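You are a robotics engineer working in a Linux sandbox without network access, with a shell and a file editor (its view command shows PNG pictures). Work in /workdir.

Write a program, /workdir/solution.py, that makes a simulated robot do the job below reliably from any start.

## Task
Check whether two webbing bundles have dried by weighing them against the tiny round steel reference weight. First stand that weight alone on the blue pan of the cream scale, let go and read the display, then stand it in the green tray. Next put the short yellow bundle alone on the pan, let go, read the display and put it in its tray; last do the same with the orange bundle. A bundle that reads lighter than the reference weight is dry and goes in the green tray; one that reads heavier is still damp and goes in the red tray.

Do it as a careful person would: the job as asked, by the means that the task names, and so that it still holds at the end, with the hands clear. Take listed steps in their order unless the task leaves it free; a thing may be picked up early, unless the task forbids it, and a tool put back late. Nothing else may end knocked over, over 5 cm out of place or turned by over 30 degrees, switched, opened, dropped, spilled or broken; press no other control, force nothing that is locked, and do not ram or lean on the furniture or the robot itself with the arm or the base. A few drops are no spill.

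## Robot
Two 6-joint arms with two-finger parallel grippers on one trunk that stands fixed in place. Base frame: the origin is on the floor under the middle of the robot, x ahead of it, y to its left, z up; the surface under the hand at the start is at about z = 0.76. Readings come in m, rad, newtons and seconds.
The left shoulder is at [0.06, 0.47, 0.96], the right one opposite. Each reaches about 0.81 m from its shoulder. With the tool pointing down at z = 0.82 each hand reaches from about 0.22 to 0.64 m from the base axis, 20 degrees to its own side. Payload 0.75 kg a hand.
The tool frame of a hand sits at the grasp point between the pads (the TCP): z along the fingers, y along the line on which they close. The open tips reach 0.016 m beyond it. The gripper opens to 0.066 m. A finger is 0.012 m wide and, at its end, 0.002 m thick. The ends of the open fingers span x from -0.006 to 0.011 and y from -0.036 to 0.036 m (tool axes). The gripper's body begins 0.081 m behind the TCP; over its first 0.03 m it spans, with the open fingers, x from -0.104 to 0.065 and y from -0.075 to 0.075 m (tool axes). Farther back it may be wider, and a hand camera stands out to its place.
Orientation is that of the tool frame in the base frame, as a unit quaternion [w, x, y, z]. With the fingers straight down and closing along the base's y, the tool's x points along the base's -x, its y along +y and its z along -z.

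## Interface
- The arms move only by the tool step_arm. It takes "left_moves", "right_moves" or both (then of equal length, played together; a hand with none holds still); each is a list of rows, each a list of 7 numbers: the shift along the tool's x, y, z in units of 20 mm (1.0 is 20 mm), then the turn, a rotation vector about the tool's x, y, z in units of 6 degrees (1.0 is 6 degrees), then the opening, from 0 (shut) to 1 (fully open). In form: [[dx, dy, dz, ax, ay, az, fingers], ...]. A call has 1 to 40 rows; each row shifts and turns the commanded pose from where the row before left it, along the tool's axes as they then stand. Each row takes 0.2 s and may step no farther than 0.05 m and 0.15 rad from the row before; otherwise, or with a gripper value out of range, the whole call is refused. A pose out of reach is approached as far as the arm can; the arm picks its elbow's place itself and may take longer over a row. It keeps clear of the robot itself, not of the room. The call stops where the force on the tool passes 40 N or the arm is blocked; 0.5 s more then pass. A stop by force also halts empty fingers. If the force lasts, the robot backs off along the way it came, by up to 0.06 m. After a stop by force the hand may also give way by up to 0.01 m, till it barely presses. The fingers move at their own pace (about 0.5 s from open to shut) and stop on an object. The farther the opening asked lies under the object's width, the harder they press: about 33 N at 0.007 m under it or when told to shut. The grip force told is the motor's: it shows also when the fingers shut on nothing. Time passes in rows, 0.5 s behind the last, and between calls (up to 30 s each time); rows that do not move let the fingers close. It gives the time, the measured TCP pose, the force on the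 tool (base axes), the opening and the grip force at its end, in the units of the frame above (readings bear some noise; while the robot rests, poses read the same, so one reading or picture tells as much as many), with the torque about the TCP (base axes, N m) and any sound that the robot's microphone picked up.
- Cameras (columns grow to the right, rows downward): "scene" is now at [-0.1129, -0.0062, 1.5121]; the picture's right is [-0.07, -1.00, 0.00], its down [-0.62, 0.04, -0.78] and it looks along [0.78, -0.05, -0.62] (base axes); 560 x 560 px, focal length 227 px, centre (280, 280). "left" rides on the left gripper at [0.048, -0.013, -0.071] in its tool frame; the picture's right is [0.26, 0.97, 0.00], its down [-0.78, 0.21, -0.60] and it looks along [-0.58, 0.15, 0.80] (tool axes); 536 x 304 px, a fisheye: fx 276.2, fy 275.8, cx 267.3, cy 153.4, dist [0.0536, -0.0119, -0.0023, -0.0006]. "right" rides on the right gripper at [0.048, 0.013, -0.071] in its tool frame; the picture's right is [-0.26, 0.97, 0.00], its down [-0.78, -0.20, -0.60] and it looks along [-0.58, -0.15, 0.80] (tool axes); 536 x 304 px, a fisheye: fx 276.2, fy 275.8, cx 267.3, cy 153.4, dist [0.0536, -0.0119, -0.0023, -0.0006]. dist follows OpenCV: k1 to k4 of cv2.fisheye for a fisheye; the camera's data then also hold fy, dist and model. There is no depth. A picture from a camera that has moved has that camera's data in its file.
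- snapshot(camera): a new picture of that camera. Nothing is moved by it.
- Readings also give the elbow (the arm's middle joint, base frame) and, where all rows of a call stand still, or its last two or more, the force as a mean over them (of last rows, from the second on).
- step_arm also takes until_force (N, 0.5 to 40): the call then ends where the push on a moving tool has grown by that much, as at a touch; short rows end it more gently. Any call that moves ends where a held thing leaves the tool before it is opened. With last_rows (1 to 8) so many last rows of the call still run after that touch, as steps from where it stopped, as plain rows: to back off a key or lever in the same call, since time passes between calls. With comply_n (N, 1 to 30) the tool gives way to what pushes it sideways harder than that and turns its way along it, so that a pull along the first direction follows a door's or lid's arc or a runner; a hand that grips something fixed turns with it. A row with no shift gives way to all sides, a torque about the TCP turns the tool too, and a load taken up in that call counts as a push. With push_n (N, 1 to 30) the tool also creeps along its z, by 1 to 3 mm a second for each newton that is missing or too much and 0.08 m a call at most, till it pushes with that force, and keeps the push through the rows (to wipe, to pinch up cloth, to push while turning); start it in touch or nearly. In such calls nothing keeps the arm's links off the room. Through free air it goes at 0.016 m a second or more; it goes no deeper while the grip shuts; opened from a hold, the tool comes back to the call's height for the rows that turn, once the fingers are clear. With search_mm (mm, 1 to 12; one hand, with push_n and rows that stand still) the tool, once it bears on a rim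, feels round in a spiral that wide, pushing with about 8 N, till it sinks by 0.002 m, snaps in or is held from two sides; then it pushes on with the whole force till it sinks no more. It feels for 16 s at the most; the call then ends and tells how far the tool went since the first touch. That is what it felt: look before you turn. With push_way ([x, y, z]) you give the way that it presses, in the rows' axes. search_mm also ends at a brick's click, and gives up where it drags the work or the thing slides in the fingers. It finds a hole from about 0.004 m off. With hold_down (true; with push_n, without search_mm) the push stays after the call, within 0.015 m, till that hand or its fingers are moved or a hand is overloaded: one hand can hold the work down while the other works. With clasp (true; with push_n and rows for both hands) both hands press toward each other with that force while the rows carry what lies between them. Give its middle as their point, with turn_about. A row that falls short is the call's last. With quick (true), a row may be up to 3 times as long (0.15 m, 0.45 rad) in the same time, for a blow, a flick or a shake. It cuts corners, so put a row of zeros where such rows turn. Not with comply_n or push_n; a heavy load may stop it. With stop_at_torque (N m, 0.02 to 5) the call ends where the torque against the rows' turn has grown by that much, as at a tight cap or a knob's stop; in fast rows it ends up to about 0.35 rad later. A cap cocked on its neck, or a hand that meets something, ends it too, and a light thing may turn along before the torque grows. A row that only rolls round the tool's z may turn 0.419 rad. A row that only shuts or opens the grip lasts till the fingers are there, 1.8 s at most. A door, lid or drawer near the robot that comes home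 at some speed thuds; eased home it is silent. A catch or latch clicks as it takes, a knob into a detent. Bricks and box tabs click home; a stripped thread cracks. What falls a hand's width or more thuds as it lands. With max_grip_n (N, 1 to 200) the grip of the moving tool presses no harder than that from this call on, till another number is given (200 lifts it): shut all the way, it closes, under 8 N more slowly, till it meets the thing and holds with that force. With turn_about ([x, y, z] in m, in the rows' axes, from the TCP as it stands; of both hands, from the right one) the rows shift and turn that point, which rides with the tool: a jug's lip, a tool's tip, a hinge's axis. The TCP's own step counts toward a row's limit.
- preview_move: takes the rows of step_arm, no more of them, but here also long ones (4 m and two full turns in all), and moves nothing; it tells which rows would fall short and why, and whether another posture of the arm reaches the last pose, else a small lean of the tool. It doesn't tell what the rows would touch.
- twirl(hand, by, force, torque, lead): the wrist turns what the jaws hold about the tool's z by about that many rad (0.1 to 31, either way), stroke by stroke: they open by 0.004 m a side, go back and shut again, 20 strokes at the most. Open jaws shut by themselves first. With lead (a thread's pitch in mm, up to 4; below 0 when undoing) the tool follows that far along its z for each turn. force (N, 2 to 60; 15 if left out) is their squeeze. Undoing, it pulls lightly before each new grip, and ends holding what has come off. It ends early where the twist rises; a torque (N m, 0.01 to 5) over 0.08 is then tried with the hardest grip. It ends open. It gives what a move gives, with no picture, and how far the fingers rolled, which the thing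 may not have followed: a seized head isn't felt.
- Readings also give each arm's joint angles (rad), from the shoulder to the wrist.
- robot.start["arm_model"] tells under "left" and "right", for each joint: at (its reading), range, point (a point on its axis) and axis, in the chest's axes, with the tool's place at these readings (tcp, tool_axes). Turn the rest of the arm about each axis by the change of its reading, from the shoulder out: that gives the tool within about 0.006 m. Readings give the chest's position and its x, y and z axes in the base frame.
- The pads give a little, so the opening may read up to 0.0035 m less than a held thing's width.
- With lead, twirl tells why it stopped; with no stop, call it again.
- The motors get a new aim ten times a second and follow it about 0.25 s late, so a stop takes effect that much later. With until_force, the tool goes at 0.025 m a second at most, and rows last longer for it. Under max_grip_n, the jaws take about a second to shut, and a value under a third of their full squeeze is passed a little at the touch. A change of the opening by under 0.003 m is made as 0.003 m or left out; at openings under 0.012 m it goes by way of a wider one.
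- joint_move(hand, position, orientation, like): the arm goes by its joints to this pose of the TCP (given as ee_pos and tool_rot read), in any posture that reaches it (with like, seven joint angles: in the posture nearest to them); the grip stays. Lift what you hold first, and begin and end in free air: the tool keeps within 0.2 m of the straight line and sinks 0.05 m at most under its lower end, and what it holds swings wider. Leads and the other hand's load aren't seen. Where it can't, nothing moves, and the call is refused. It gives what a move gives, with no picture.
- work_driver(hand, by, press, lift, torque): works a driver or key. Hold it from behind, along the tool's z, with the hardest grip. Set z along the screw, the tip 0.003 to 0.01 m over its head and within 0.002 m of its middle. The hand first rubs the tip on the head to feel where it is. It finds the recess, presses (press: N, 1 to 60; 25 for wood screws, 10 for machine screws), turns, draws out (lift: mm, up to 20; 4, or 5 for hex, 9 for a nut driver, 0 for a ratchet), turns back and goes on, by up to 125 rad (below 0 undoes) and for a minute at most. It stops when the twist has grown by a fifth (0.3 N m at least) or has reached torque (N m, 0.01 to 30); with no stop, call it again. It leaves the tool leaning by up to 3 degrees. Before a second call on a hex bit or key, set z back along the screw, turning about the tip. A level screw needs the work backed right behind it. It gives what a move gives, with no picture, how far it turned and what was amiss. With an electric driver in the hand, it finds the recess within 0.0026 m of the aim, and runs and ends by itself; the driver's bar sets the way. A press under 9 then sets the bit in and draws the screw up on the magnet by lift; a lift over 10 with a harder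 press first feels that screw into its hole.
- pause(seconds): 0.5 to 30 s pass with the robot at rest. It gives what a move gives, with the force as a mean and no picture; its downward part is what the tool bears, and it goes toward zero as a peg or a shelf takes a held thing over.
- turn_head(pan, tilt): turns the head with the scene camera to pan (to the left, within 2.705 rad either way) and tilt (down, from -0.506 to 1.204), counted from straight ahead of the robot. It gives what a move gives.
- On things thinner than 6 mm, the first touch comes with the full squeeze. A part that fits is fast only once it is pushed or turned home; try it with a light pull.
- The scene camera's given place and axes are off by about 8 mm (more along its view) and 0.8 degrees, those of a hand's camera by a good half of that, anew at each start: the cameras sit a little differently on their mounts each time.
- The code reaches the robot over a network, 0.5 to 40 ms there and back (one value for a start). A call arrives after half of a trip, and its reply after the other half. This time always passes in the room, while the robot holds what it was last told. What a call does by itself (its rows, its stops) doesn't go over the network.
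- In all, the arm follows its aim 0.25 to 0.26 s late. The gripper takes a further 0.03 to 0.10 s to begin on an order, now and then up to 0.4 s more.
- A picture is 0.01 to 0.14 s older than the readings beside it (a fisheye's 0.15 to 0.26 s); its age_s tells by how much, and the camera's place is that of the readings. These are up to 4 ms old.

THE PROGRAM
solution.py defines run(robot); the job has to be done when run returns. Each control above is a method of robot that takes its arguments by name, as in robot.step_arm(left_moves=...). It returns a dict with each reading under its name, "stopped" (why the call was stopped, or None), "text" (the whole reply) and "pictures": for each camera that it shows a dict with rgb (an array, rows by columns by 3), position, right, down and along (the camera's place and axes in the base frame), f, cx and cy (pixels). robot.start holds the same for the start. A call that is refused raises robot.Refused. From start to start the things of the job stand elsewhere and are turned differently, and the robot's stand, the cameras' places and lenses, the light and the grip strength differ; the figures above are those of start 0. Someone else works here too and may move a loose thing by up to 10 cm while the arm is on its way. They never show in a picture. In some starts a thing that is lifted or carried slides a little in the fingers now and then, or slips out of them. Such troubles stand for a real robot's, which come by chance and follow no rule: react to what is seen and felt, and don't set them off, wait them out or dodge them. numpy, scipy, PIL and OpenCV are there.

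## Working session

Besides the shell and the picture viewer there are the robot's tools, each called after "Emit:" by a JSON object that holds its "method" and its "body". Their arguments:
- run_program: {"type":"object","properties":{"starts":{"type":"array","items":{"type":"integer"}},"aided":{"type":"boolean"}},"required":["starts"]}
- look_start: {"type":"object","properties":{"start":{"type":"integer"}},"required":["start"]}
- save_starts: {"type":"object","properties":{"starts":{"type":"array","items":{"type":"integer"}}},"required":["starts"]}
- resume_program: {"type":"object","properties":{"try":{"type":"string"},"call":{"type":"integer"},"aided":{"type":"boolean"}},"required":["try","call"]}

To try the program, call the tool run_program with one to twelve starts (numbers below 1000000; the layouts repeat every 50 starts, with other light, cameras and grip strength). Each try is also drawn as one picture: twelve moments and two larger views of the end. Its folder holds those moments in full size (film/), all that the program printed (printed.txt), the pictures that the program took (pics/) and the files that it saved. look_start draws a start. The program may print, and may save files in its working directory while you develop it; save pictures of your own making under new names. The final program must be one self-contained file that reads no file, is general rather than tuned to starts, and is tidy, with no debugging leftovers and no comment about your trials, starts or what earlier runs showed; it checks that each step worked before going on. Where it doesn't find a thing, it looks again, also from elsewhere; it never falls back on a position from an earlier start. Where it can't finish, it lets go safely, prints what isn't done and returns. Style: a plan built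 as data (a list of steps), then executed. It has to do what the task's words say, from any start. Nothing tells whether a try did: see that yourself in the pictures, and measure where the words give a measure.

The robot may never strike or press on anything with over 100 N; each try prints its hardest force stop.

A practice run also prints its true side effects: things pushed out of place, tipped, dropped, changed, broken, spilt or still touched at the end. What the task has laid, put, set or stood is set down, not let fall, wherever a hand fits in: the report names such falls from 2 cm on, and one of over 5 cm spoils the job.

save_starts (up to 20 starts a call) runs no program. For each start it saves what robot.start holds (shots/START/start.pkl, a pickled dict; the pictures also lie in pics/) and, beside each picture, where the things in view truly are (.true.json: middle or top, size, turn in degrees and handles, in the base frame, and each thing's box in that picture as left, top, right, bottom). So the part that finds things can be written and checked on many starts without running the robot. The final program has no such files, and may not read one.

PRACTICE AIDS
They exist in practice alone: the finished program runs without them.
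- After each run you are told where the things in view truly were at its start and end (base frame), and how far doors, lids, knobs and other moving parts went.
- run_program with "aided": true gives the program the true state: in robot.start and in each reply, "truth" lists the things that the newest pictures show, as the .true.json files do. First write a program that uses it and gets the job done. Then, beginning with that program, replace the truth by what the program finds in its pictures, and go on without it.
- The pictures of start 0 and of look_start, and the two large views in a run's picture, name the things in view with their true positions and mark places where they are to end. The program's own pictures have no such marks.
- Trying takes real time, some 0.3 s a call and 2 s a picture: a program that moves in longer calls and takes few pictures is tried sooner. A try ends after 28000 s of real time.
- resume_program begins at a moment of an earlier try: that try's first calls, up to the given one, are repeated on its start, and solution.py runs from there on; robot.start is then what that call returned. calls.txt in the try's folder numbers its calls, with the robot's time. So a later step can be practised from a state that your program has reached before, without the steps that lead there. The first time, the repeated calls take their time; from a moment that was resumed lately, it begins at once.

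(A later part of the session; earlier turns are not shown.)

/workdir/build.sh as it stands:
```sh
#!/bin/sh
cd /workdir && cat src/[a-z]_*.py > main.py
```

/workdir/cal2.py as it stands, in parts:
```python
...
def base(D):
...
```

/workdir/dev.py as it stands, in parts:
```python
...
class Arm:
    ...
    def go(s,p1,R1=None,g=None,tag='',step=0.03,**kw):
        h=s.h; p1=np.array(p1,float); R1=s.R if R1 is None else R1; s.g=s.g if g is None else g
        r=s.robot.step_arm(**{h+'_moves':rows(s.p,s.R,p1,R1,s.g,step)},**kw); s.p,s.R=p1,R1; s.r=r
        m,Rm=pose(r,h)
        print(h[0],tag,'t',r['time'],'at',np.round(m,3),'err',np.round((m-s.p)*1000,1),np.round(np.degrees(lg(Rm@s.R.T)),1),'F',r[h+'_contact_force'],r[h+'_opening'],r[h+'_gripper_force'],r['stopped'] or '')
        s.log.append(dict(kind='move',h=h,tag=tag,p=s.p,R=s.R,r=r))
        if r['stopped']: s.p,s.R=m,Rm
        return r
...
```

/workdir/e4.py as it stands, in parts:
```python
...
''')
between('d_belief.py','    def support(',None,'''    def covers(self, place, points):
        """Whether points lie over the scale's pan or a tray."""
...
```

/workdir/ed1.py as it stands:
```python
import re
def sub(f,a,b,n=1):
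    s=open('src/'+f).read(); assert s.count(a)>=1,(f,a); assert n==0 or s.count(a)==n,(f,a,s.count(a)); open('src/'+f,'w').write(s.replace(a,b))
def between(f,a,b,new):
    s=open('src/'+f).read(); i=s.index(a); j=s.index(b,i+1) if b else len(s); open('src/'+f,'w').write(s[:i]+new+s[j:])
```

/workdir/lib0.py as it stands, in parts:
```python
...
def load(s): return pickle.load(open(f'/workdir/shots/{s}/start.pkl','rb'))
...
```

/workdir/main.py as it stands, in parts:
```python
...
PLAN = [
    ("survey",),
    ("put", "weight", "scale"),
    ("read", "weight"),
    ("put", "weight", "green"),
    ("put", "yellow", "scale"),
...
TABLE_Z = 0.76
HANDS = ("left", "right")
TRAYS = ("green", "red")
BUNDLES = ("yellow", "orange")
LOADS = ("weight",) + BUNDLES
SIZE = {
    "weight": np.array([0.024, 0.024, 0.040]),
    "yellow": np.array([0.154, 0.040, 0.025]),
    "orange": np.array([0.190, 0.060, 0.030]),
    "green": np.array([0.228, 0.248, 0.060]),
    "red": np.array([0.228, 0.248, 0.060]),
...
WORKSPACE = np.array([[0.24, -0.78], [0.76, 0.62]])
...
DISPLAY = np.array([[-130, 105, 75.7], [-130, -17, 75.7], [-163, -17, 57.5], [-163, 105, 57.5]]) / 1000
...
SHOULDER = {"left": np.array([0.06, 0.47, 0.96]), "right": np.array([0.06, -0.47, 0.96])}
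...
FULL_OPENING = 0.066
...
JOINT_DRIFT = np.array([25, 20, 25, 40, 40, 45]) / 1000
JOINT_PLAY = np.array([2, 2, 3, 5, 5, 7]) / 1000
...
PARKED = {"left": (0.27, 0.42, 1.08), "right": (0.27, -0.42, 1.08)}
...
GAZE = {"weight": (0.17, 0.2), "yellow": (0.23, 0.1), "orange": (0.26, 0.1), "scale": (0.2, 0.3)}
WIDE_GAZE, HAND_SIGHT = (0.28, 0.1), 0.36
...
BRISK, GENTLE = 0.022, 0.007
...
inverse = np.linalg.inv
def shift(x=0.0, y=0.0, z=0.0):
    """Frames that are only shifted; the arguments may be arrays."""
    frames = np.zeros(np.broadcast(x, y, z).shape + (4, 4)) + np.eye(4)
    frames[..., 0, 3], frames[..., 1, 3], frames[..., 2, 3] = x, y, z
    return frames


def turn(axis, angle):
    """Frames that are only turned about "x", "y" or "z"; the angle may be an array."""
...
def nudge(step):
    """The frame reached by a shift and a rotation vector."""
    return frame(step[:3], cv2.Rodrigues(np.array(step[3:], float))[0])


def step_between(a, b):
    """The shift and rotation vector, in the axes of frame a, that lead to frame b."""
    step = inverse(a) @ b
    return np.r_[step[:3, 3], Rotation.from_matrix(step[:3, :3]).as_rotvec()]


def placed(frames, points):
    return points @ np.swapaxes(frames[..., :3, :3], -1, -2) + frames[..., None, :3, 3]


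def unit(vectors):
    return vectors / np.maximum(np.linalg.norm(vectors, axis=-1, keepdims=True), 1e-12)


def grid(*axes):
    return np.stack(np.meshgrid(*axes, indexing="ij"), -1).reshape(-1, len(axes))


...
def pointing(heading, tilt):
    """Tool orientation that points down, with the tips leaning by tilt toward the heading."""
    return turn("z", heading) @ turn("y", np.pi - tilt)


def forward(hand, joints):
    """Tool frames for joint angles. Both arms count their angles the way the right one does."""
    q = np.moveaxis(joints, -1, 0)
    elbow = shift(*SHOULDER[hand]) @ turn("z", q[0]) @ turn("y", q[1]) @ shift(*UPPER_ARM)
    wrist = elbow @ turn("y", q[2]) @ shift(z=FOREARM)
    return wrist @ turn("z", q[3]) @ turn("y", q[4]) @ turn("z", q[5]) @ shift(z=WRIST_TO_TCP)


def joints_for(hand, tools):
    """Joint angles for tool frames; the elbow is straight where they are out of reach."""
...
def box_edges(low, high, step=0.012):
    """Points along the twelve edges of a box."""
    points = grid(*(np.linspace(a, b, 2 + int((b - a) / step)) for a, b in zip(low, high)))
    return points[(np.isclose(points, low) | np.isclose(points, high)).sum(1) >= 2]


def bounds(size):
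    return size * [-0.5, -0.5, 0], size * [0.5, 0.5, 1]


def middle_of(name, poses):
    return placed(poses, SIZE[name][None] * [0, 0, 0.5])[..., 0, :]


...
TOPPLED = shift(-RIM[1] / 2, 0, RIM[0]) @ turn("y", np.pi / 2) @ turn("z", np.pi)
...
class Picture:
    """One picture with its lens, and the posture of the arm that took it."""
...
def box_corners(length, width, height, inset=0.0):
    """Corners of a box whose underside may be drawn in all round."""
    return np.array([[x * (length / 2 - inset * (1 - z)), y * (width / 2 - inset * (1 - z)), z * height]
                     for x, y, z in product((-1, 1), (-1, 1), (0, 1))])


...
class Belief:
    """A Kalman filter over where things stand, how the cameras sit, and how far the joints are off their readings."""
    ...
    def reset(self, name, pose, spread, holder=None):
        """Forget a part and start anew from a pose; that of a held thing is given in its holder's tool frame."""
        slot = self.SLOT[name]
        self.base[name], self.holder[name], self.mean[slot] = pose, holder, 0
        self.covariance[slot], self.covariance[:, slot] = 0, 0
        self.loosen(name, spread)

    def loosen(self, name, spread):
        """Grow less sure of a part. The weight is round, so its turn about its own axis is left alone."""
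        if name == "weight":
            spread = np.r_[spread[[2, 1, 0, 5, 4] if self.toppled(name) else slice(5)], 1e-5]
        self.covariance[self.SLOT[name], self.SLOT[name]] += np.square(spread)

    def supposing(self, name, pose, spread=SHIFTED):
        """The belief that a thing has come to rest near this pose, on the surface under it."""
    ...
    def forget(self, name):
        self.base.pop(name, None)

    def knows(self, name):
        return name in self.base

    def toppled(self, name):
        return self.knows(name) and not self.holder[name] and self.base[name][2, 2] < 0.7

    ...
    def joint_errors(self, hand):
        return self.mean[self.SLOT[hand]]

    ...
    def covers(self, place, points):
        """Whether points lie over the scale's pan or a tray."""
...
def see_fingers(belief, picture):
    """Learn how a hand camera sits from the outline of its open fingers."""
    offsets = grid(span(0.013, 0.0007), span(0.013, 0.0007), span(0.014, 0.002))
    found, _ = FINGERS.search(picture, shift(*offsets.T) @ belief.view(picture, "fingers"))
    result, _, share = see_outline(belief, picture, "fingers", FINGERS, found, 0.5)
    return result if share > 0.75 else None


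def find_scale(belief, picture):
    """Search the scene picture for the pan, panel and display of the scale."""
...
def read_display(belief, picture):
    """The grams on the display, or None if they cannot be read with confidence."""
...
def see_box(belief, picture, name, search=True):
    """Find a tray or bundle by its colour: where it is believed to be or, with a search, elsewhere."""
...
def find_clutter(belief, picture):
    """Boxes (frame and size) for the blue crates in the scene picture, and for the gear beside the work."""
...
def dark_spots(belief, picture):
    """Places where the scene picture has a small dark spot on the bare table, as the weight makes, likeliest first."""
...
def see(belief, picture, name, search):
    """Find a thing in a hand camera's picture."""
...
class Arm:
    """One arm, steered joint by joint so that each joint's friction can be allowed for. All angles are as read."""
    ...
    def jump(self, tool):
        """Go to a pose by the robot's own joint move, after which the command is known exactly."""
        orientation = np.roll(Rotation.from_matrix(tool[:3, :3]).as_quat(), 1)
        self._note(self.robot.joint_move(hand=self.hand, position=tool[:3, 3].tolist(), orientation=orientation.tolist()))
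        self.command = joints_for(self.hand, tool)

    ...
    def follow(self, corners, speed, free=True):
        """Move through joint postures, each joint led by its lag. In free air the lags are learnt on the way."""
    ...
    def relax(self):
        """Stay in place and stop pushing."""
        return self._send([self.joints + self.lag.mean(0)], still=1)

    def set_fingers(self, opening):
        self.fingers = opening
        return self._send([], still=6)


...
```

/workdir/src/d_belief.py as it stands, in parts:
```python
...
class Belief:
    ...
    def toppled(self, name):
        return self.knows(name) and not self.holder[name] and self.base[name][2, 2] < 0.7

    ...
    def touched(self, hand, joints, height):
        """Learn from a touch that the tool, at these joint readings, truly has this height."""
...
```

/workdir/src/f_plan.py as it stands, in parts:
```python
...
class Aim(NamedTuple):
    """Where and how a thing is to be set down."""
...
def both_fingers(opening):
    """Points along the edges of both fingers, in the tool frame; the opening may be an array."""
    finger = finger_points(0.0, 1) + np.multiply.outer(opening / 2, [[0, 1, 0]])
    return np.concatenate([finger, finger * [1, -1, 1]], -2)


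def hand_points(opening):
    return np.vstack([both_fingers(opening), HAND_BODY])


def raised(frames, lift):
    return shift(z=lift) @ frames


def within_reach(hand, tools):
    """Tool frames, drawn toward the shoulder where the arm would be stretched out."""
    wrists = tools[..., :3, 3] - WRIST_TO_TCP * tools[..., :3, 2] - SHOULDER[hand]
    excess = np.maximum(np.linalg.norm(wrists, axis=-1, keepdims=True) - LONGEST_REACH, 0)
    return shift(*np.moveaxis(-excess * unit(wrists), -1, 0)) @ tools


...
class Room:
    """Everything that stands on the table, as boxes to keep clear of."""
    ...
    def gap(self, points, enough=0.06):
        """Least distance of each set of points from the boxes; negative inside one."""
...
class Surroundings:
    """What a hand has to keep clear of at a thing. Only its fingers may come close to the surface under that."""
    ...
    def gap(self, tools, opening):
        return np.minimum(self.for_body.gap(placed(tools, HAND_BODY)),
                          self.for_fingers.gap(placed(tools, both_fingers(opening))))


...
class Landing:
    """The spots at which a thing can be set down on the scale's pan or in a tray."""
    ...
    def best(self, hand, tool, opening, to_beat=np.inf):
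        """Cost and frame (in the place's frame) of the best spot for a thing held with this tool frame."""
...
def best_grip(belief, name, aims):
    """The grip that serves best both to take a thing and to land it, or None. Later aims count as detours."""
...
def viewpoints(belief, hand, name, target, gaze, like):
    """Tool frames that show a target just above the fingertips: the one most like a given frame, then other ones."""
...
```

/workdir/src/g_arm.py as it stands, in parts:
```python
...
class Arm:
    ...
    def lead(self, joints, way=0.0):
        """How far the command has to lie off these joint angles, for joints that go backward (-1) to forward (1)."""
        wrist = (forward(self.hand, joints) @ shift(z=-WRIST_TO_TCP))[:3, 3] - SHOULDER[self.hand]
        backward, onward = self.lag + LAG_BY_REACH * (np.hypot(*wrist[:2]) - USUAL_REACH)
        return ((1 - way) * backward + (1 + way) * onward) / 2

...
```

```bash
cd /workdir && cat > /tmp/e2.py <<'EOF'
import sys; sys.path.insert(0,'/workdir')
from ed1 import *
between('f_plan.py','''            elif name == "scale":''','''            else:
                boxes.append((belief.pose(name), low, high))''','')
EOF
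python /tmp/e2.py && cat > src/h_job.py <<'EOF'


# ------------------------------------------------------------------ the job

class Setback(Exception):
    """Something went amiss that another attempt may put right."""


class Unfinished(Exception):
    """A step cannot be done."""


class Job:
    def __init__(self, robot):
        self.robot, self.belief = robot, Belief()
        self.arms = {hand: Arm(robot, hand) for hand in HANDS}
        self.hand, self.parked = "right", set()
        self.grams, self.homes = {}, {}
        self.held, self.grip = None, None
        for hand, arm in self.arms.items():
            mount = inverse(arm.tool) @ Picture(hand, robot.start["pictures"][hand]).given_pose
            self.belief.reset(hand + " camera", mount, [0.004, 0.004, 0.005, 0.006, 0.006, 0.006])

    # ---- steps of the plan

    def survey(self):
        """Find the scale, the trays and the things, and learn how the hand cameras sit."""
        for hand, arm in self.arms.items():
            arm.jump(shift(*PARKED[hand]) @ pointing(0, 0))
            self.parked.add(hand)
        for picture in self.overviews():
            if not self.belief.knows("scale"):
                self.belief = find_scale(self.belief, picture) or self.belief
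            for name in TRAYS + BUNDLES:
                self.belief = see_box(self.belief, picture, name) or self.belief
            if all(self.belief.knows(name) for name in ("scale",) + TRAYS):
                self.belief.clutter = find_clutter(self.belief, picture)
                break
        else:
            raise Unfinished("the scale or a tray is not to be seen")
        for hand in HANDS:
            self.attempt(self.study_fingers, hand)

    def put(self, name, place):
        """Stand or lay a thing on the scale or in a tray, and see that it stays there."""
        for _ in range(6):
            self.attempt(self.carry, name, place, times=8)
            self.attempt(self.confirm, name)
            if self.rests(name, place):
                self.homes[name] = place
                return print(f"{name}: set down, {place}")
        raise Unfinished(f"{name} does not stay in its place")

    def read(self, name):
        for _ in range(2):
            self.grams[name] = self.attempt(self.read_scale)
            if self.grams[name]:
                return print(f"{name}: reads {self.grams[name]} g")
            self.put(name, "scale")
        raise Unfinished("the display shows no steady weight")

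    def sort(self, name):
        if self.grams[name] == self.grams["weight"]:
            raise Unfinished(f"{name} reads the same as the reference weight")
        self.put(name, "green" if self.grams[name] < self.grams["weight"] else "red")

    def finish(self):
        """See that everything is still in its tray, and take the hands away."""
        for name in reversed(LOADS):
            self.attempt(self.find, name)
            self.look(self.homes[name], search=True, landmarks=())
            if not self.rests(name, self.homes[name]):
                self.put(name, self.homes[name])
        self.attempt(self.park)

    def give_up(self):
        """Set down what is held, on the scale or else right where it is, and take the hands away."""
        try:
            if self.held:
                self.attempt(self.land, Aim("scale"), times=2)
        except Unfinished:
            if self.held:
                self.attempt(self.lay_down, 0.4, times=2)
        self.attempt(self.park)

    def attempt(self, action, *arguments, times=3):
        for _ in range(times):
            try:
                return action(*arguments)
            except (Setback, self.robot.Refused) as setback:
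                reason = str(setback)
                print("setback:", reason)
                self.back_off()
        raise Unfinished(reason)

    # ---- moving

    @property
    def arm(self):
        return self.arms[self.hand]

    @property
    def tool(self):
        """Where the tool at work truly is, as far as is known."""
        return forward(self.hand, self.arm.joints + self.belief.joint_errors(self.hand))

    def use(self, hand):
        if hand != self.hand:
            self.park()
            self.hand = hand

    def hand_for(self, position):
        return "left" if position[1] > self.position("scale")[1] else "right"

    def park(self):
        if self.hand not in self.parked:
            self.travel(shift(*PARKED[self.hand]) @ pointing(0, 0))
            self.parked.add(self.hand)

    def postures(self, tools):
        """The joint readings at which the tool truly has these frames."""
        return joints_for(self.hand, within_reach(self.hand, np.array(tools))) - self.belief.joint_errors(self.hand)

    def drive(self, corners, speed, free=True):
        before = self.arm.joints
        self.parked.discard(self.hand)
        stopped = self.arm.follow(corners, speed, free)
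        travel = np.abs(self.arm.joints - before)
        self.belief.loosen(self.hand, JOINT_PLAY + JOINT_DRIFT * np.minimum(travel + 0.15 * travel.sum(), 1.2))
        if self.held and self.arm.opening < 0.5 * SIZE[self.held][1]:
            raise Setback(f"{self.let_go(Belief.SHIFTED)} has slipped out of the fingers")
        if stopped:
            raise Setback(f"the {self.hand} arm stopped: {stopped}")

    def move(self, goal, speed=GENTLE, free=True):
        """Move the tool along a straight line."""
        self.drive(np.vstack([self.arm.joints, self.postures(line(self.tool, goal))]), speed, free)

    def travel(self, goal):
        """Move the tool up, across and down, no higher than it takes to clear everything."""
        start, room, points = self.tool, Room(self.belief), hand_points(FULL_OPENING)
        if self.held:
            points = np.vstack([points, placed(self.belief.pose(self.held), box_edges(*bounds(SIZE[self.held])))])
        for height in np.arange(min(start[2, 3], goal[2, 3]), 1.2, 0.01):
            ends = np.array([raised(end, max(height - end[2, 3], 0)) for end in (start, goal)])
            across = np.linspace(*joints_for(self.hand, within_reach(self.hand, ends)), 40)
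            if room.gap(placed(forward(self.hand, across), points)).min() > (0.042 if self.held else 0.03):
                break
        corners = line(start, ends[0]) + [ends[1]] + line(ends[1], goal)
        self.drive(np.vstack([self.arm.joints, self.postures(corners)]), BRISK)

    def feel_down(self, depth, points, level):
        """Lower the tool in short steps until these points of it rest on a level. Gives how far off that was believed."""
        start, read = self.tool, self.arm.tool[2, 3]
        steps = self.postures([raised(start, -drop) for drop in np.arange(0, depth, 0.004)])
        for k in range(1, len(steps)):
            self.drive(steps[k - 1:k + 1], GENTLE, free=False)
            if self.arm.tool[2, 3] - (read - 0.004 * k) > 0.0055:
                self.arm.relax()
                return placed(self.tool, points)[:, 2].min() - level
        raise Setback(f"the {self.hand} hand felt no surface under it")

    def back_off(self):
        """Rise out of whatever the hand is in, and take up the command afresh."""
        lift = np.clip(TABLE_Z + 0.16 - self.tool[2, 3], 0.04, 0.08)
        try:
            self.move(raised(self.tool, lift), free=False)
        except (Setback, self.robot.Refused) as setback:
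            print("setback:", setback)
        try:
            self.arm.jump(forward(self.hand, self.arm.joints + self.arm.lead(self.arm.joints)))
        except self.robot.Refused as refusal:
            print("setback:", refusal)

    def open_to(self, opening):
        if abs(self.arm.fingers - opening) > 0.001 and self.arm.set_fingers(opening):
            raise Setback("the fingers met something as they moved")

    # ---- looking

    def snapshot(self, camera):
        data = self.robot.snapshot(camera=camera)["pictures"][camera]
        for name in TRAYS + LOADS:
            self.belief.loosen(name, Belief.SLIDING if name == self.held else Belief.CREEPING)
        return Picture(camera, data, self.arm.joints, self.arm.opening)

    def overviews(self):
        """Pictures of the table from the head, turned a new way for each."""
        for pan, tilt in ((0.0, 0.95), (-0.35, 0.85), (0.35, 0.85)):
            self.park()
            self.robot.turn_head(pan=pan, tilt=tilt)
            self.robot.pause(seconds=0.5)
            yield self.snapshot("scene")

    def look(self, name, search=False, landmarks=TRAYS + BUNDLES):
        """Take a picture with the hand at work and learn from it. Gives the picture if it shows the thing."""
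        picture = self.snapshot(self.hand)
        for other in landmarks:
            if other != name and self.belief.knows(other) and other != self.held:
                self.belief = see(self.belief, picture, other, search=False) or self.belief
        seen = see(self.belief, picture, name, search)
        self.belief = seen or self.belief
        return picture if seen else None

    def position(self, name):
        return middle_of(name, self.belief.pose(name))

    def rests(self, name, place):
        return self.belief.covers(place, self.position(name)) and not self.belief.toppled(name)

    def visit(self, name, count, like=None, spot=None):
        """Take the hand at work to one viewpoint of a thing after another; with a spot, to wide views of that."""
        if spot is not None:
            target, gaze = np.r_[spot[:2], self.belief.level(spot) + 0.02], WIDE_GAZE
        elif name == "scale":
            target, gaze = placed(self.belief.pose(name), DISPLAY).mean(0), GAZE[name]
        else:
            target, gaze = self.position(name) + SIZE[name] * [0, 0, 0.1], GAZE.get(name, WIDE_GAZE)
        if like is None:
            like = shift(*target) @ pointing(np.arctan2(*(target - SHOULDER[self.hand])[1::-1]), 0.2)
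        for tool in islice(viewpoints(self.belief, self.hand, name, target, gaze, like), count):
            self.travel(tool)
            self.open_to(FULL_OPENING)
            yield tool

    def study_fingers(self, hand):
        """Learn how a hand's camera sits, from its open fingers against the nearer tray."""
        self.use(hand)
        tray = min(TRAYS, key=lambda name: np.linalg.norm(self.position(name) - SHOULDER[hand]))
        for _ in self.visit(tray, 4):
            picture = self.snapshot(hand)
            studied = see_fingers(self.belief, picture)
            if studied:
                self.belief = see_box(studied, picture, tray) or studied
                return
        raise Setback(f"the {hand} camera does not show its fingers clearly")

    def seen_at_rest(self, name):
        """Look until two pictures running show a thing in the same place."""
        before = None
        for _ in range(6):
            if not self.look(name, search=True):
                return False
            now = inverse(self.tool) @ self.belief.pose(name)
            if before is not None and not has_moved(name, before, now, 0.006 if self.belief.toppled(name) else 0.003):
                return True
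            before = now
            self.robot.pause(seconds=0.6)
        return False

    def inspect(self, name, grip=None):
        """See a thing from close by, where it is believed to be; with a grip, from much the same side."""
        self.use(grip.hand if grip else self.hand_for(self.position(name)))
        like = self.belief.pose(name) @ grip.tool if grip else None
        return any(self.seen_at_rest(name) for _ in self.visit(name, 2, like))

    def leads(self, name, spots):
        """Spots to search for a thing: those given, those that the head camera suggests, and then the whole bench."""
        yield from spots
        for picture in islice(self.overviews(), 2):
            if name == "weight":
                hints = dark_spots(self.belief, picture)[:1]
            else:
                seen = see_box(self.belief, picture, name)
                hints = [seen.pose(name)[:3, 3]] if seen else []
            spots = spots + hints
            yield from hints
        bench = grid(np.arange(0.35, 0.6, 0.12), np.arange(WORKSPACE[0, 1] + 0.1, WORKSPACE[1, 1], 0.16), [TABLE_Z])
        bench = bench[Room(self.belief, without=tuple(SIZE)).gap(bench[:, None] + [0, 0, 0.02]) > 0]
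        yield from sorted(bench, key=lambda spot: np.linalg.norm(spot - (spots[0] if spots else self.tool[:3, 3])))

    def find(self, name, grip=None):
        """See a thing from close by: where it is believed to be, or else wherever a search turns it up."""
        last = [self.position(name)] if self.belief.knows(name) else []
        if last and self.inspect(name, grip):
            return
        for sides in (1, 2):
            self.belief.forget(name)
            for spot in self.leads(name, last):
                self.use(self.hand_for(spot))
                if any(self.look(name, search=True) for _ in self.visit(name, sides, spot=spot)) and self.inspect(name):
                    return
                self.belief.forget(name)
        raise Unfinished(f"{name} is not to be seen")

    def confirm(self, name):
        """See how a thing that was set down has come to rest."""
        if not (self.belief.knows(name) and self.look(name)):
            self.find(name)

    def read_scale(self):
        """Read the display, with the hand well off the pan, until two readings running agree."""
        for _ in self.visit("scale", 3):
            before = None
            for _ in range(4):
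                self.robot.pause(seconds=1.0)
                picture = self.look("scale", landmarks=())
                grams = read_display(self.belief, picture) if picture else None
                if grams is None:
                    break
                if grams == before:
                    return grams
                before = grams
        return None

    # ---- taking and setting down

    def carry(self, name, place):
        """Bring a thing to a place or, where that is too hard, to where it can be taken afresh."""
        if not self.held:
            self.take(name, place)
        self.land(self.grip.aim)

    def choose_grip(self, name, place):
        aims = [Aim(place), Aim("scale", (self.hand_for(self.position(place)),))]
        grip = best_grip(self.belief, name, aims + [Aim("scale", HANDS, True)] * self.belief.toppled(name))
        if not grip:
            self.belief.forget(name)
            raise Setback(f"no hand can take {name} from where it lies")
        return grip

    def take(self, name, place):
        if not self.belief.knows(name):
            self.find(name)
        self.find(name, self.choose_grip(name, place))
        self.grip = grip = self.choose_grip(name, place)
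        self.use(grip.hand)
        self.close_in(name, grip)
        self.arm.set_fingers(0.0)
        if abs(self.arm.opening - SIZE[name][1]) > 0.008:
            if self.arm.opening > 0.004:
                self.open_to(grip.opening)
            raise Setback(f"the fingers did not close on {name}")
        self.held = name
        self.belief.reset(name, inverse(self.tool) @ self.belief.pose(name), Belief.SLIDING, holder=self.hand)
        self.move(raised(self.tool, 0.03))

    def close_in(self, name, grip):
        """Come down on a thing in stages, with a look and a correction at each, until it lies between the fingers."""
        planned, fingers = self.belief.pose(name), both_fingers(grip.opening)
        level = self.belief.level(self.position(name))
        tips = placed(planned @ grip.tool, fingers)[:, 2].reshape(2, -1).min(1)
        top = placed(planned, box_corners(*SIZE[name]))[:, 2].max()
        hover = top - tips.min() + 0.007

        def goal(lift, back=0.0):
            tool = self.belief.pose(name) @ grip.tool
            return shift(*back * unit(tool[:3, 0] * [1, 1, 0])) @ raised(tool, lift)

        def check(landmarks):
            if not self.look(name, landmarks=landmarks) or has_moved(name, planned, self.belief.pose(name), 0.012):
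                raise Setback(f"{name} is no longer where it was")

        self.travel(goal(hover + 0.045, 0.025))
        self.open_to(grip.opening)
        check(TRAYS)
        self.move(goal(hover + 0.015))
        for _ in range(6):
            check(())
            miss = step_between(self.tool, goal(self.tool[2, 3] - goal(0)[2, 3]))
            if (self.tool[2, 3] < goal(hover + 0.005)[2, 3] and abs(miss[0]) < 0.004 and abs(miss[5]) < 0.04
                    and abs(miss[1]) < max(0.35 * grip.gap, 0.0012)):
                break
            self.move(goal(hover))
        by_touch = self.belief.toppled(name) or top - tips.max() < 0.012
        for lift in (hover - 0.016, 0.006 * by_touch):
            self.move(goal(lift), free=False)
            if self.tool[2, 3] > goal(lift + 0.006)[2, 3]:
                raise Setback(f"a finger met something on the way down to {name}")
        if by_touch:
            error = self.feel_down(0.03, fingers, level)
            if error > 0.009:
                raise Setback(f"a finger met something on the way down to {name}")
            self.belief.touched(self.hand, self.arm.joints, self.tool[2, 3] - error)

    def let_go(self, spread):
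        """Believe the held thing to rest on whatever lies under it."""
        name, self.held = self.held, None
        self.belief = self.belief.supposing(name, self.tool @ self.belief.pose(name), spread)
        return name

    def land(self, aim):
        """Carry the held thing over a place, lower it until it rests there, and let go."""
        name = self.held
        self.look(name, landmarks=())
        _, spot = Landing(self.belief, name, aim).best(self.hand, inverse(self.belief.pose(name)), self.grip.opening)

        def goal(lift):
            return raised(self.belief.pose(aim.place) @ spot @ inverse(self.belief.pose(name)), lift)

        if aim.place == "scale":
            self.travel(goal(0.055))
        else:
            for _ in range(3):
                self.travel(goal(0.105))
                if self.look(aim.place, search=True) and np.linalg.norm((self.tool - goal(0.105))[:2, 3]) < 0.03:
                    break
            self.move(goal(0.09))
        self.look(name, landmarks=TRAYS)
        self.move(goal(0.035 if aim.place == "scale" else 0.02))
        self.lay_down(0.07)

    def lay_down(self, depth):
        """Lower the held thing until it rests, then open and rise."""
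        name, pose = self.held, self.belief.pose(self.held)
        corners = placed(pose, box_corners(*SIZE[name]))
        error = self.feel_down(depth, corners, self.belief.level(middle_of(name, self.tool @ pose)))
        self.belief.touched(self.hand, self.arm.joints, self.tool[2, 3] - error)
        self.let_go(Belief.SETTLED)
        self.open_to(self.grip.opening)
        self.move(raised(self.tool, SIZE[name][2] + 0.01))


def line(start, goal):
    """Frames along the straight line from one frame to another, without the first."""
    step = step_between(start, goal)
    if np.abs(step).max() < 1e-6:
        return [goal]
    count = int(np.linalg.norm(step[:3]) / 0.03) + 1
    return [start @ nudge(step * k / count) for k in range(1, count + 1)]


def has_moved(name, before, after, tolerance):
    """Whether either end of a thing lies elsewhere."""
    ends = np.array([[0, 0, 0], [0, 0, 1]] if name == "weight" else [[-0.5, 0, 0], [0.5, 0, 0]]) * SIZE[name]
    return np.linalg.norm(placed(before, ends) - placed(after, ends), axis=1).max() > tolerance


def run(robot):
    job = Job(robot)
    for number, (action, *arguments) in enumerate(PLAN):
        try:
            getattr(job, action)(*arguments)
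        except (Unfinished, Setback, robot.Refused) as reason:
            print(f"Stopped: {reason}. Not done:", "; ".join(" ".join(step) for step in PLAN[number:]))
            try:
                job.give_up()
            except Unfinished as reason:
                print(f"The hands could not be taken away: {reason}")
            return
    print("Done:", ", ".join(f"{name} in the {tray} tray" for name, tray in job.homes.items()))
EOF
./build.sh && cat > t_plan.py <<'EOF'
from main import *
import main,json,time,sys
from dev import find
np.set_printoptions(suppress=True,precision=3,linewidth=200)
def world(s):
    T=sum([json.load(open(f'shots/{s}/pics/000_{c}.true.json'))['things'] for c in ('scene','left','right')],[]); b=Belief()
    for n,tn in (('green','green pass tray'),('red','red reject tray')):
        t=find(T,tn)['top']; b.reset(n,shift(t[0],t[1],.76),np.full(6,3e-4))
    t=find(T,'counting scale pan')['top']; b.reset('scale',shift(t[0]-.055,t[1],.76),np.full(6,3e-4)); dy=t[1]-.043
    for n,L in (('yellow',.154),('orange',.19)):
        t=find(T,'webbing bundle',L); b.reset(n,shift(*t['centre'][:2],.76)@turn('z',np.radians(t['yaw'])),np.full(6,3e-4))
    t=find(T,'check weight'); b.reset('weight',shift(*t['centre'][:2],.76),np.full(6,3e-4))
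    b.clutter=[(shift(.658,-.45+dy,.76),np.array([.2,.6,.12])),(shift(.5,-.28+dy-.66,.76),np.array([.52,.4,.12]))]
    return b
def descr(T):
    z=T[:3,2]; x=-T[:3,0]; h=np.arctan2(x[1],x[0]); l=(turn('z',-h)@T)[:3,2]
    return '%s hd%4.0f tilt%3.0f roll%3.0f'%(T[:3,3],np.degrees(h),np.degrees(np.arctan2(l[0],-l[2])),np.degrees(np.arcsin(T[2,1])))
def step(b,n,pl,quiet=False):
    for k in range(5):
        t=time.time(); hf='left' if b.pose(pl)[1,3]>b.pose('scale')[1,3] else 'right'
        g=best_grip(b,n,[Aim(pl),Aim('scale',(hf,))]+[Aim('scale',HANDS,True)]*b.toppled(n))
        if not g: print('  ',n,pl,'NONE',b.pose(n)[:3,3],b.pose(n)[:3,2],round(time.time()-t,1)); return None
        L=Landing(b,n,g.aim); P=b.pose(n)@g.tool; c,sp=L.best(g.hand,g.tool,g.opening); Q=b.pose(g.aim.place)@sp@g.tool
        gp=Surroundings(b,n,b.covers('scale',P[:3,3])).gap(P,g.opening)
        if not quiet: print('  ',n[:3],pl[:3],g.aim.place[:3]+'*'*len(g.aim.takers),g.hand[0],'C%.1f'%g.cost,descr(P),'op%.0f clr%3.0f off%3.0f'%(g.opening*1e3,gp*1e3,g.tool[0,3]*1e3),'q6 %.1f'%joints_for(g.hand,P)[5],'->',descr(Q),'c%.1f clr%.0f'%(c,1e3*L.around.gap(Q,g.opening)),np.round(joints_for(g.hand,Q)[2:],1),'%.1fs'%(time.time()-t))
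        b=b.supposing(n,b.pose(g.aim.place)@sp)
        if b.covers(pl,b.pose(n)[:3,3]) and not b.toppled(n): return b
    print('LOOP')
if __name__=='__main__':
  for s in map(int,sys.argv[2:]):
    b=world(s); print(s); mode=sys.argv[1]
    if mode in 'nx':
        for n,pl in [('weight','scale'),('weight','green'),('yellow','scale'),('yellow','green' if mode=='n' else 'red'),('orange','scale'),('orange','red' if mode=='n' else 'green')]: b=step(b,n,pl) or b
    else:
        rng=np.random.default_rng(s)
        for k in range(4):
            p={'t':b.pose('weight')[:2,3]+rng.uniform(-.04,.04,2),'p':b.pose('scale')[:2,3]+[.03,0]+rng.uniform(-.08,.08,2),'g':b.pose('green')[:2,3]+rng.uniform(-.08,.08,2)}[mode]
            step(b.supposing('weight',shift(*p,0)@turn('z',rng.uniform(0,6.28))@TOPPLED),'weight',{'t':'scale','p':['scale','green'][k%2],'g':'green'}[mode])
EOF
python t_plan.py n 0 9; python t_plan.py x 0 9; python t_plan.py t 0 9
```

```text
0
0
0Traceback (most recent call last):
  File "/workdir/t_plan.py", line 33, in <module>
    for n,pl in [('weight','scale'),('weight','green'),('yellow','scale'),('yellow','green' if mode=='n' else 'red'),('orange','scale'),('orange','red' if mode=='n' else 'green')]: b=step(b,n,pl) or b
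                                                                                                                                                                                       ~~~~^^^^^^^^
  File "/workdir/t_plan.py", line 21, in step
    g=best_grip(b,n,[Aim(pl),Aim('scale',(hf,))]+[Aim('scale',HANDS,True)]*b.toppled(n))
                                                 ~~~~~~~~~~~~~~~~~~~~~~~~~^~~~~~~~~~~~~
TypeError: can't multiply sequence by non-int of type 'numpy.bool'
Traceback (most recent call last):
  File "/workdir/t_plan.py", line 33, in <module>
    for n,pl in [('weight','scale'),('weight','green'),('yellow','scale'),('yellow','green' if mode=='n' else 'red'),('orange','scale'),('orange','red' if mode=='n' else 'green')]: b=step(b,n,pl) or b
                                                                                                                                                                                       ~~~~^^^^^^^^
  File "/workdir/t_plan.py", line 21, in step
    g=best_grip(b,n,[Aim(pl),Aim('scale',(hf,))]+[Aim('scale',HANDS,True)]*b.toppled(n))
                                                 ~~~~~~~~~~~~~~~~~~~~~~~~~^~~~~~~~~~~~~
TypeError: can't multiply sequence by non-int of type 'numpy.bool'
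Traceback (most recent call last):
  File "/workdir/t_plan.py", line 38, in <module>
    step(b.supposing('weight',shift(*p,0)@turn('z',rng.uniform(0,6.28))@TOPPLED),'weight',{'t':'scale','p':['scale','green'][k%2],'g':'green'}[mode])
    ~~~~^^^^^^^^^^^^^^^^^^^^^^^^^^^^^^^^^^^^^^^^^^^^^^^^^^^^^^^^^^^^^^^^^^^^^^^^^^^^^^^^^^^^^^^^^^^^^^^^^^^^^^^^^^^^^^^^^^^^^^^^^^^^^^^^^^^^^^^^^^^^^
  File "/workdir/t_plan.py", line 21, in step
    g=best_grip(b,n,[Aim(pl),Aim('scale',(hf,))]+[Aim('scale',HANDS,True)]*b.toppled(n))
                                                 ~~~~~~~~~~~~~~~~~~~~~~~~~^~~~~~~~~~~~~
TypeError: can't multiply sequence by non-int of type 'numpy.bool'
```

```bash
cd /workdir && python - <<'EOF'
from ed1 import *
sub('d_belief.py','''        return self.knows(name) and not self.holder[name] and self.base[name][2, 2] < 0.7''','''        return bool(self.knows(name) and not self.holder[name] and self.base[name][2, 2] < 0.7)''')
EOF
./build.sh; python t_plan.py n 0 9; python t_plan.py x 0 9; python t_plan.py t 0 9
```

```text
0
   wei sca sca r C0.5 [ 0.365 -0.494  0.785] hd  60 tilt 20 roll  0 op56 clr 39 off -0 q6 -2.0 -> [ 0.506 -0.054  0.889] hd  60 tilt 20 roll  0 c0.0 clr60 [ 1.   0.1  1.  -0.4] 0.1s
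   wei gre gre r C0.3 [ 0.506 -0.054  0.889] hd  45 tilt 20 roll  0 op56 clr 60 off -0 q6 -0.0 -> [ 0.45  -0.207  0.789] hd  90 tilt 20 roll  0 c0.1 clr33 [ 1.7  0.5  0.7 -1.5] 0.1s
   yel sca sca r C5.9 [ 0.464 -0.457  0.79 ] hd -15 tilt 19 roll 14 op58 clr  8 off 11 q6 -0.5 -> [ 0.555 -0.058  0.894] hd  -5 tilt 19 roll 14 c1.1 clr50 [ 0.8 -0.1  1.   0.8] 0.6s
   yel gre gre r C2.0 [ 0.553 -0.056  0.894] hd  -5 tilt 30 roll  9 op66 clr 50 off 12 q6 1.0 -> [ 0.416 -0.277  0.794] hd 100 tilt 30 roll  9 c1.0 clr25 [ 1.8  0.6  1.  -1.9] 1.4s
   ora sca sca l C6.4 [0.349 0.331 0.788] hd -92 tilt 20 roll  4 op66 clr  4 off 11 q6 2.0 -> [0.52  0.067 0.892] hd -92 tilt 20 roll  4 c0.3 clr60 [ 0.9 -0.3  1.2  1. ] 0.2s
   ora red red l C2.6 [0.521 0.059 0.89 ] hd -90 tilt 30 roll  0 op66 clr 55 off  2 q6 1.1 -> [0.547 0.332 0.79 ] hd -90 tilt 30 roll  0 c0.6 clr20 [ 1.5 -0.6  1.   1.9] 0.2s
9
   wei sca sca r C0.5 [ 0.397 -0.5    0.785] hd  60 tilt 20 roll  0 op56 clr 59 off -0 q6 -1.9 -> [ 0.506 -0.055  0.889] hd  60 tilt 20 roll  0 c0.0 clr60 [ 1.   0.1  1.  -0.4] 0.1s
   wei gre gre r C0.3 [ 0.506 -0.055  0.889] hd  45 tilt 20 roll  0 op56 clr 60 off -0 q6 -0.0 -> [ 0.45  -0.207  0.789] hd  90 tilt 20 roll  0 c0.1 clr33 [ 1.7  0.5  0.7 -1.5] 0.1s
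   yel sca sca r C6.6 [ 0.504 -0.466  0.79 ] hd  89 tilt-19 roll-18 op66 clr  6 off-26 q6 -0.8 -> [ 0.539 -0.047  0.894] hd 174 tilt-19 roll-18 c0.4 clr54 [ 1.  -0.   0.9 -2.4] 0.5s
   yel gre gre r C2.2 [ 0.553 -0.044  0.894] hd  -5 tilt 30 roll  9 op66 clr 52 off-12 q6 1.0 -> [ 0.416 -0.277  0.794] hd 100 tilt 30 roll  9 c1.0 clr25 [ 1.8  0.6  1.  -1.9] 1.3s
   ora sca sca l C2.3 [0.314 0.391 0.786] hd -89 tilt 30 roll  0 op66 clr 26 off -2 q6 2.5 -> [0.521 0.058 0.89 ] hd -90 tilt 30 roll  0 c0.2 clr55 [ 0.9 -0.5  1.1  1.1] 0.2s
   ora red red l C2.6 [0.521 0.058 0.89 ] hd -90 tilt 30 roll  0 op66 clr 55 off -2 q6 1.1 -> [0.547 0.332 0.79 ] hd -90 tilt 30 roll  0 c0.6 clr20 [ 1.5 -0.6  1.   1.9] 0.2s
0
   wei sca sca r C0.5 [ 0.365 -0.494  0.785] hd  60 tilt 20 roll  0 op56 clr 39 off -0 q6 -2.0 -> [ 0.506 -0.054  0.889] hd  60 tilt 20 roll  0 c0.0 clr60 [ 1.   0.1  1.  -0.4] 0.1s
   wei gre gre r C0.3 [ 0.506 -0.054  0.889] hd  45 tilt 20 roll  0 op56 clr 60 off -0 q6 -0.0 -> [ 0.45  -0.207  0.789] hd  90 tilt 20 roll  0 c0.1 clr33 [ 1.7  0.5  0.7 -1.5] 0.1s
   yel sca sca r C5.9 [ 0.464 -0.457  0.79 ] hd -15 tilt 19 roll 14 op58 clr  8 off 11 q6 -0.5 -> [ 0.555 -0.058  0.894] hd  -5 tilt 19 roll 14 c1.1 clr50 [ 0.8 -0.1  1.   0.8] 0.7s
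   yel red sca* r C6.2 [ 0.551 -0.054  0.89 ] hd  -0 tilt 40 roll  0 op64 clr 38 off 14 q6 1.2 -> [0.506 0.001 0.89 ] hd  90 tilt 40 roll  0 c0.4 clr38 [ 0.9  0.7  1.  -1.2] 1.9s
   yel red red l C1.1 [0.505 0.018 0.892] hd -93 tilt 30 roll  4 op66 clr 54 off -2 q6 1.1 -> [0.533 0.342 0.792] hd  42 tilt 30 roll  4 c0.4 clr32 [ 1.6  0.7  0.9 -1.7] 0.4s
   ora sca sca l C6.4 [0.349 0.331 0.788] hd -92 tilt 20 roll  4 op66 clr  4 off 11 q6 2.0 -> [0.52  0.067 0.892] hd -92 tilt 20 roll  4 c0.3 clr60 [ 0.9 -0.3  1.2  1. ] 0.2s
   ora gre sca* l C9.6 [0.521 0.061 0.89 ] hd -90 tilt 40 roll  0 op66 clr 38 off  4 q6 1.3 -> [0.506 0.02  0.89 ] hd -90 tilt 40 roll  0 c2.5 clr38 [ 1.  -0.7  1.   1.2] 0.3s
   ora gre gre r C6.4 [0.506 0.011 0.89 ] hd  90 tilt 40 roll  0 op66 clr 38 off -4 q6 -1.1 -> [ 0.45 -0.27  0.79] hd  90 tilt 40 roll  0 c3.8 clr14 [ 1.9  1.   0.8 -2.2] 0.3s
9
   wei sca sca r C0.5 [ 0.397 -0.5    0.785] hd  60 tilt 20 roll  0 op56 clr 59 off -0 q6 -1.9 -> [ 0.506 -0.055  0.889] hd  60 tilt 20 roll  0 c0.0 clr60 [ 1.   0.1  1.  -0.4] 0.1s
   wei gre gre r C0.3 [ 0.506 -0.055  0.889] hd  45 tilt 20 roll  0 op56 clr 60 off -0 q6 -0.0 -> [ 0.45  -0.207  0.789] hd  90 tilt 20 roll  0 c0.1 clr33 [ 1.7  0.5  0.7 -1.5] 0.1s
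   yel sca sca r C6.6 [ 0.504 -0.466  0.79 ] hd  89 tilt-19 roll-18 op66 clr  6 off-26 q6 -0.8 -> [ 0.539 -0.047  0.894] hd 174 tilt-19 roll-18 c0.4 clr54 [ 1.  -0.   0.9 -2.4] 0.5s
   yel red sca* r C6.3 [ 0.551 -0.041  0.89 ] hd  -0 tilt 40 roll  0 op64 clr 38 off-14 q6 1.1 -> [0.506 0.    0.89 ] hd  90 tilt 40 roll  0 c0.4 clr38 [ 0.9  0.7  1.  -1.2] 2.3s
   yel red red l C1.1 [0.505 0.017 0.892] hd -93 tilt 30 roll  4 op66 clr 54 off  2 q6 1.1 -> [0.533 0.342 0.792] hd  42 tilt 30 roll  4 c0.4 clr32 [ 1.6  0.7  0.9 -1.7] 0.4s
   ora sca sca l C2.3 [0.314 0.391 0.786] hd -89 tilt 30 roll  0 op66 clr 26 off -2 q6 2.5 -> [0.521 0.058 0.89 ] hd -90 tilt 30 roll  0 c0.2 clr55 [ 0.9 -0.5  1.1  1.1] 0.2s
   ora gre sca* l C9.5 [0.521 0.06  0.89 ] hd -90 tilt 40 roll  0 op66 clr 38 off -4 q6 1.3 -> [0.506 0.019 0.89 ] hd -90 tilt 40 roll  0 c2.3 clr38 [ 1.  -0.7  1.   1.2] 0.3s
   ora gre gre r C6.4 [0.506 0.02  0.89 ] hd  90 tilt 40 roll  0 op66 clr 38 off -6 q6 -1.1 -> [ 0.45 -0.26  0.79] hd  90 tilt 40 roll  0 c3.0 clr24 [ 1.9  1.   0.8 -2.2] 0.3s
0
   wei sca sca r C1.6 [ 0.368 -0.518  0.778] hd-142 tilt-35 roll  0 op52 clr 36 off  6 q6 0.6 -> [ 0.505 -0.059  0.887] hd  75 tilt 55 roll  0 c0.5 clr29 [ 1.5  1.3  0.6 -1.7] 1.8s
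   wei sca sca r C7.3 [ 0.392 -0.488  0.779] hd  12 tilt-25 roll  0 op38 clr -1 off  7 q6 -0.2 -> [ 0.506 -0.047  0.885] hd  90 tilt 65 roll  0 c1.6 clr16 [ 1.4  1.4  0.9 -2. ] 1.0s
   wei sca sca r C4.1 [ 0.391 -0.517  0.779] hd  10 tilt-20 roll  0 op52 clr  8 off  7 q6 -0.2 -> [ 0.506 -0.047  0.885] hd  90 tilt 70 roll  0 c3.0 clr12 [ 1.4  1.5  1.  -2.1] 0.8s
   wei sca sca r C1.4 [ 0.345 -0.481  0.778] hd  -7 tilt-35 roll  0 op52 clr 11 off  6 q6 0.0 -> [ 0.505 -0.059  0.887] hd  75 tilt 55 roll  0 c0.5 clr29 [ 1.5  1.3  0.6 -1.7] 0.8s
9
   wei sca sca r C2.2 [ 0.429 -0.519  0.781] hd 130 tilt 30 roll -0 op52 clr 15 off  9 q6 -2.7 -> [ 0.506 -0.009  0.881] hd -90 tilt-60 roll -0 c1.1 clr17 [1.2 1.3 0.9 1.4] 1.5s
   wei sca sca r C1.8 [ 0.433 -0.541  0.781] hd 119 tilt 30 roll -0 op52 clr 15 off  9 q6 -2.6 -> [ 0.506 -0.009  0.881] hd -90 tilt-60 roll -0 c1.1 clr17 [1.2 1.3 0.9 1.4] 1.1s
   wei sca sca r C3.8 [ 0.434 -0.468  0.779] hd 101 tilt-20 roll  0 op38 clr 11 off  7 q6 -1.2 -> [ 0.506 -0.048  0.885] hd  90 tilt 70 roll  0 c3.0 clr12 [ 1.4  1.5  1.  -2.1] 1.6s
   wei sca sca r C6.2 [ 0.417 -0.461  0.781] hd  20 tilt 20 roll -0 op38 clr 16 off  9 q6 -0.9 -> [ 0.506 -0.05   0.879] hd -90 tilt-70 roll -0 c3.3 clr10 [1.4 1.5 1.  1. ] 1.2s
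```

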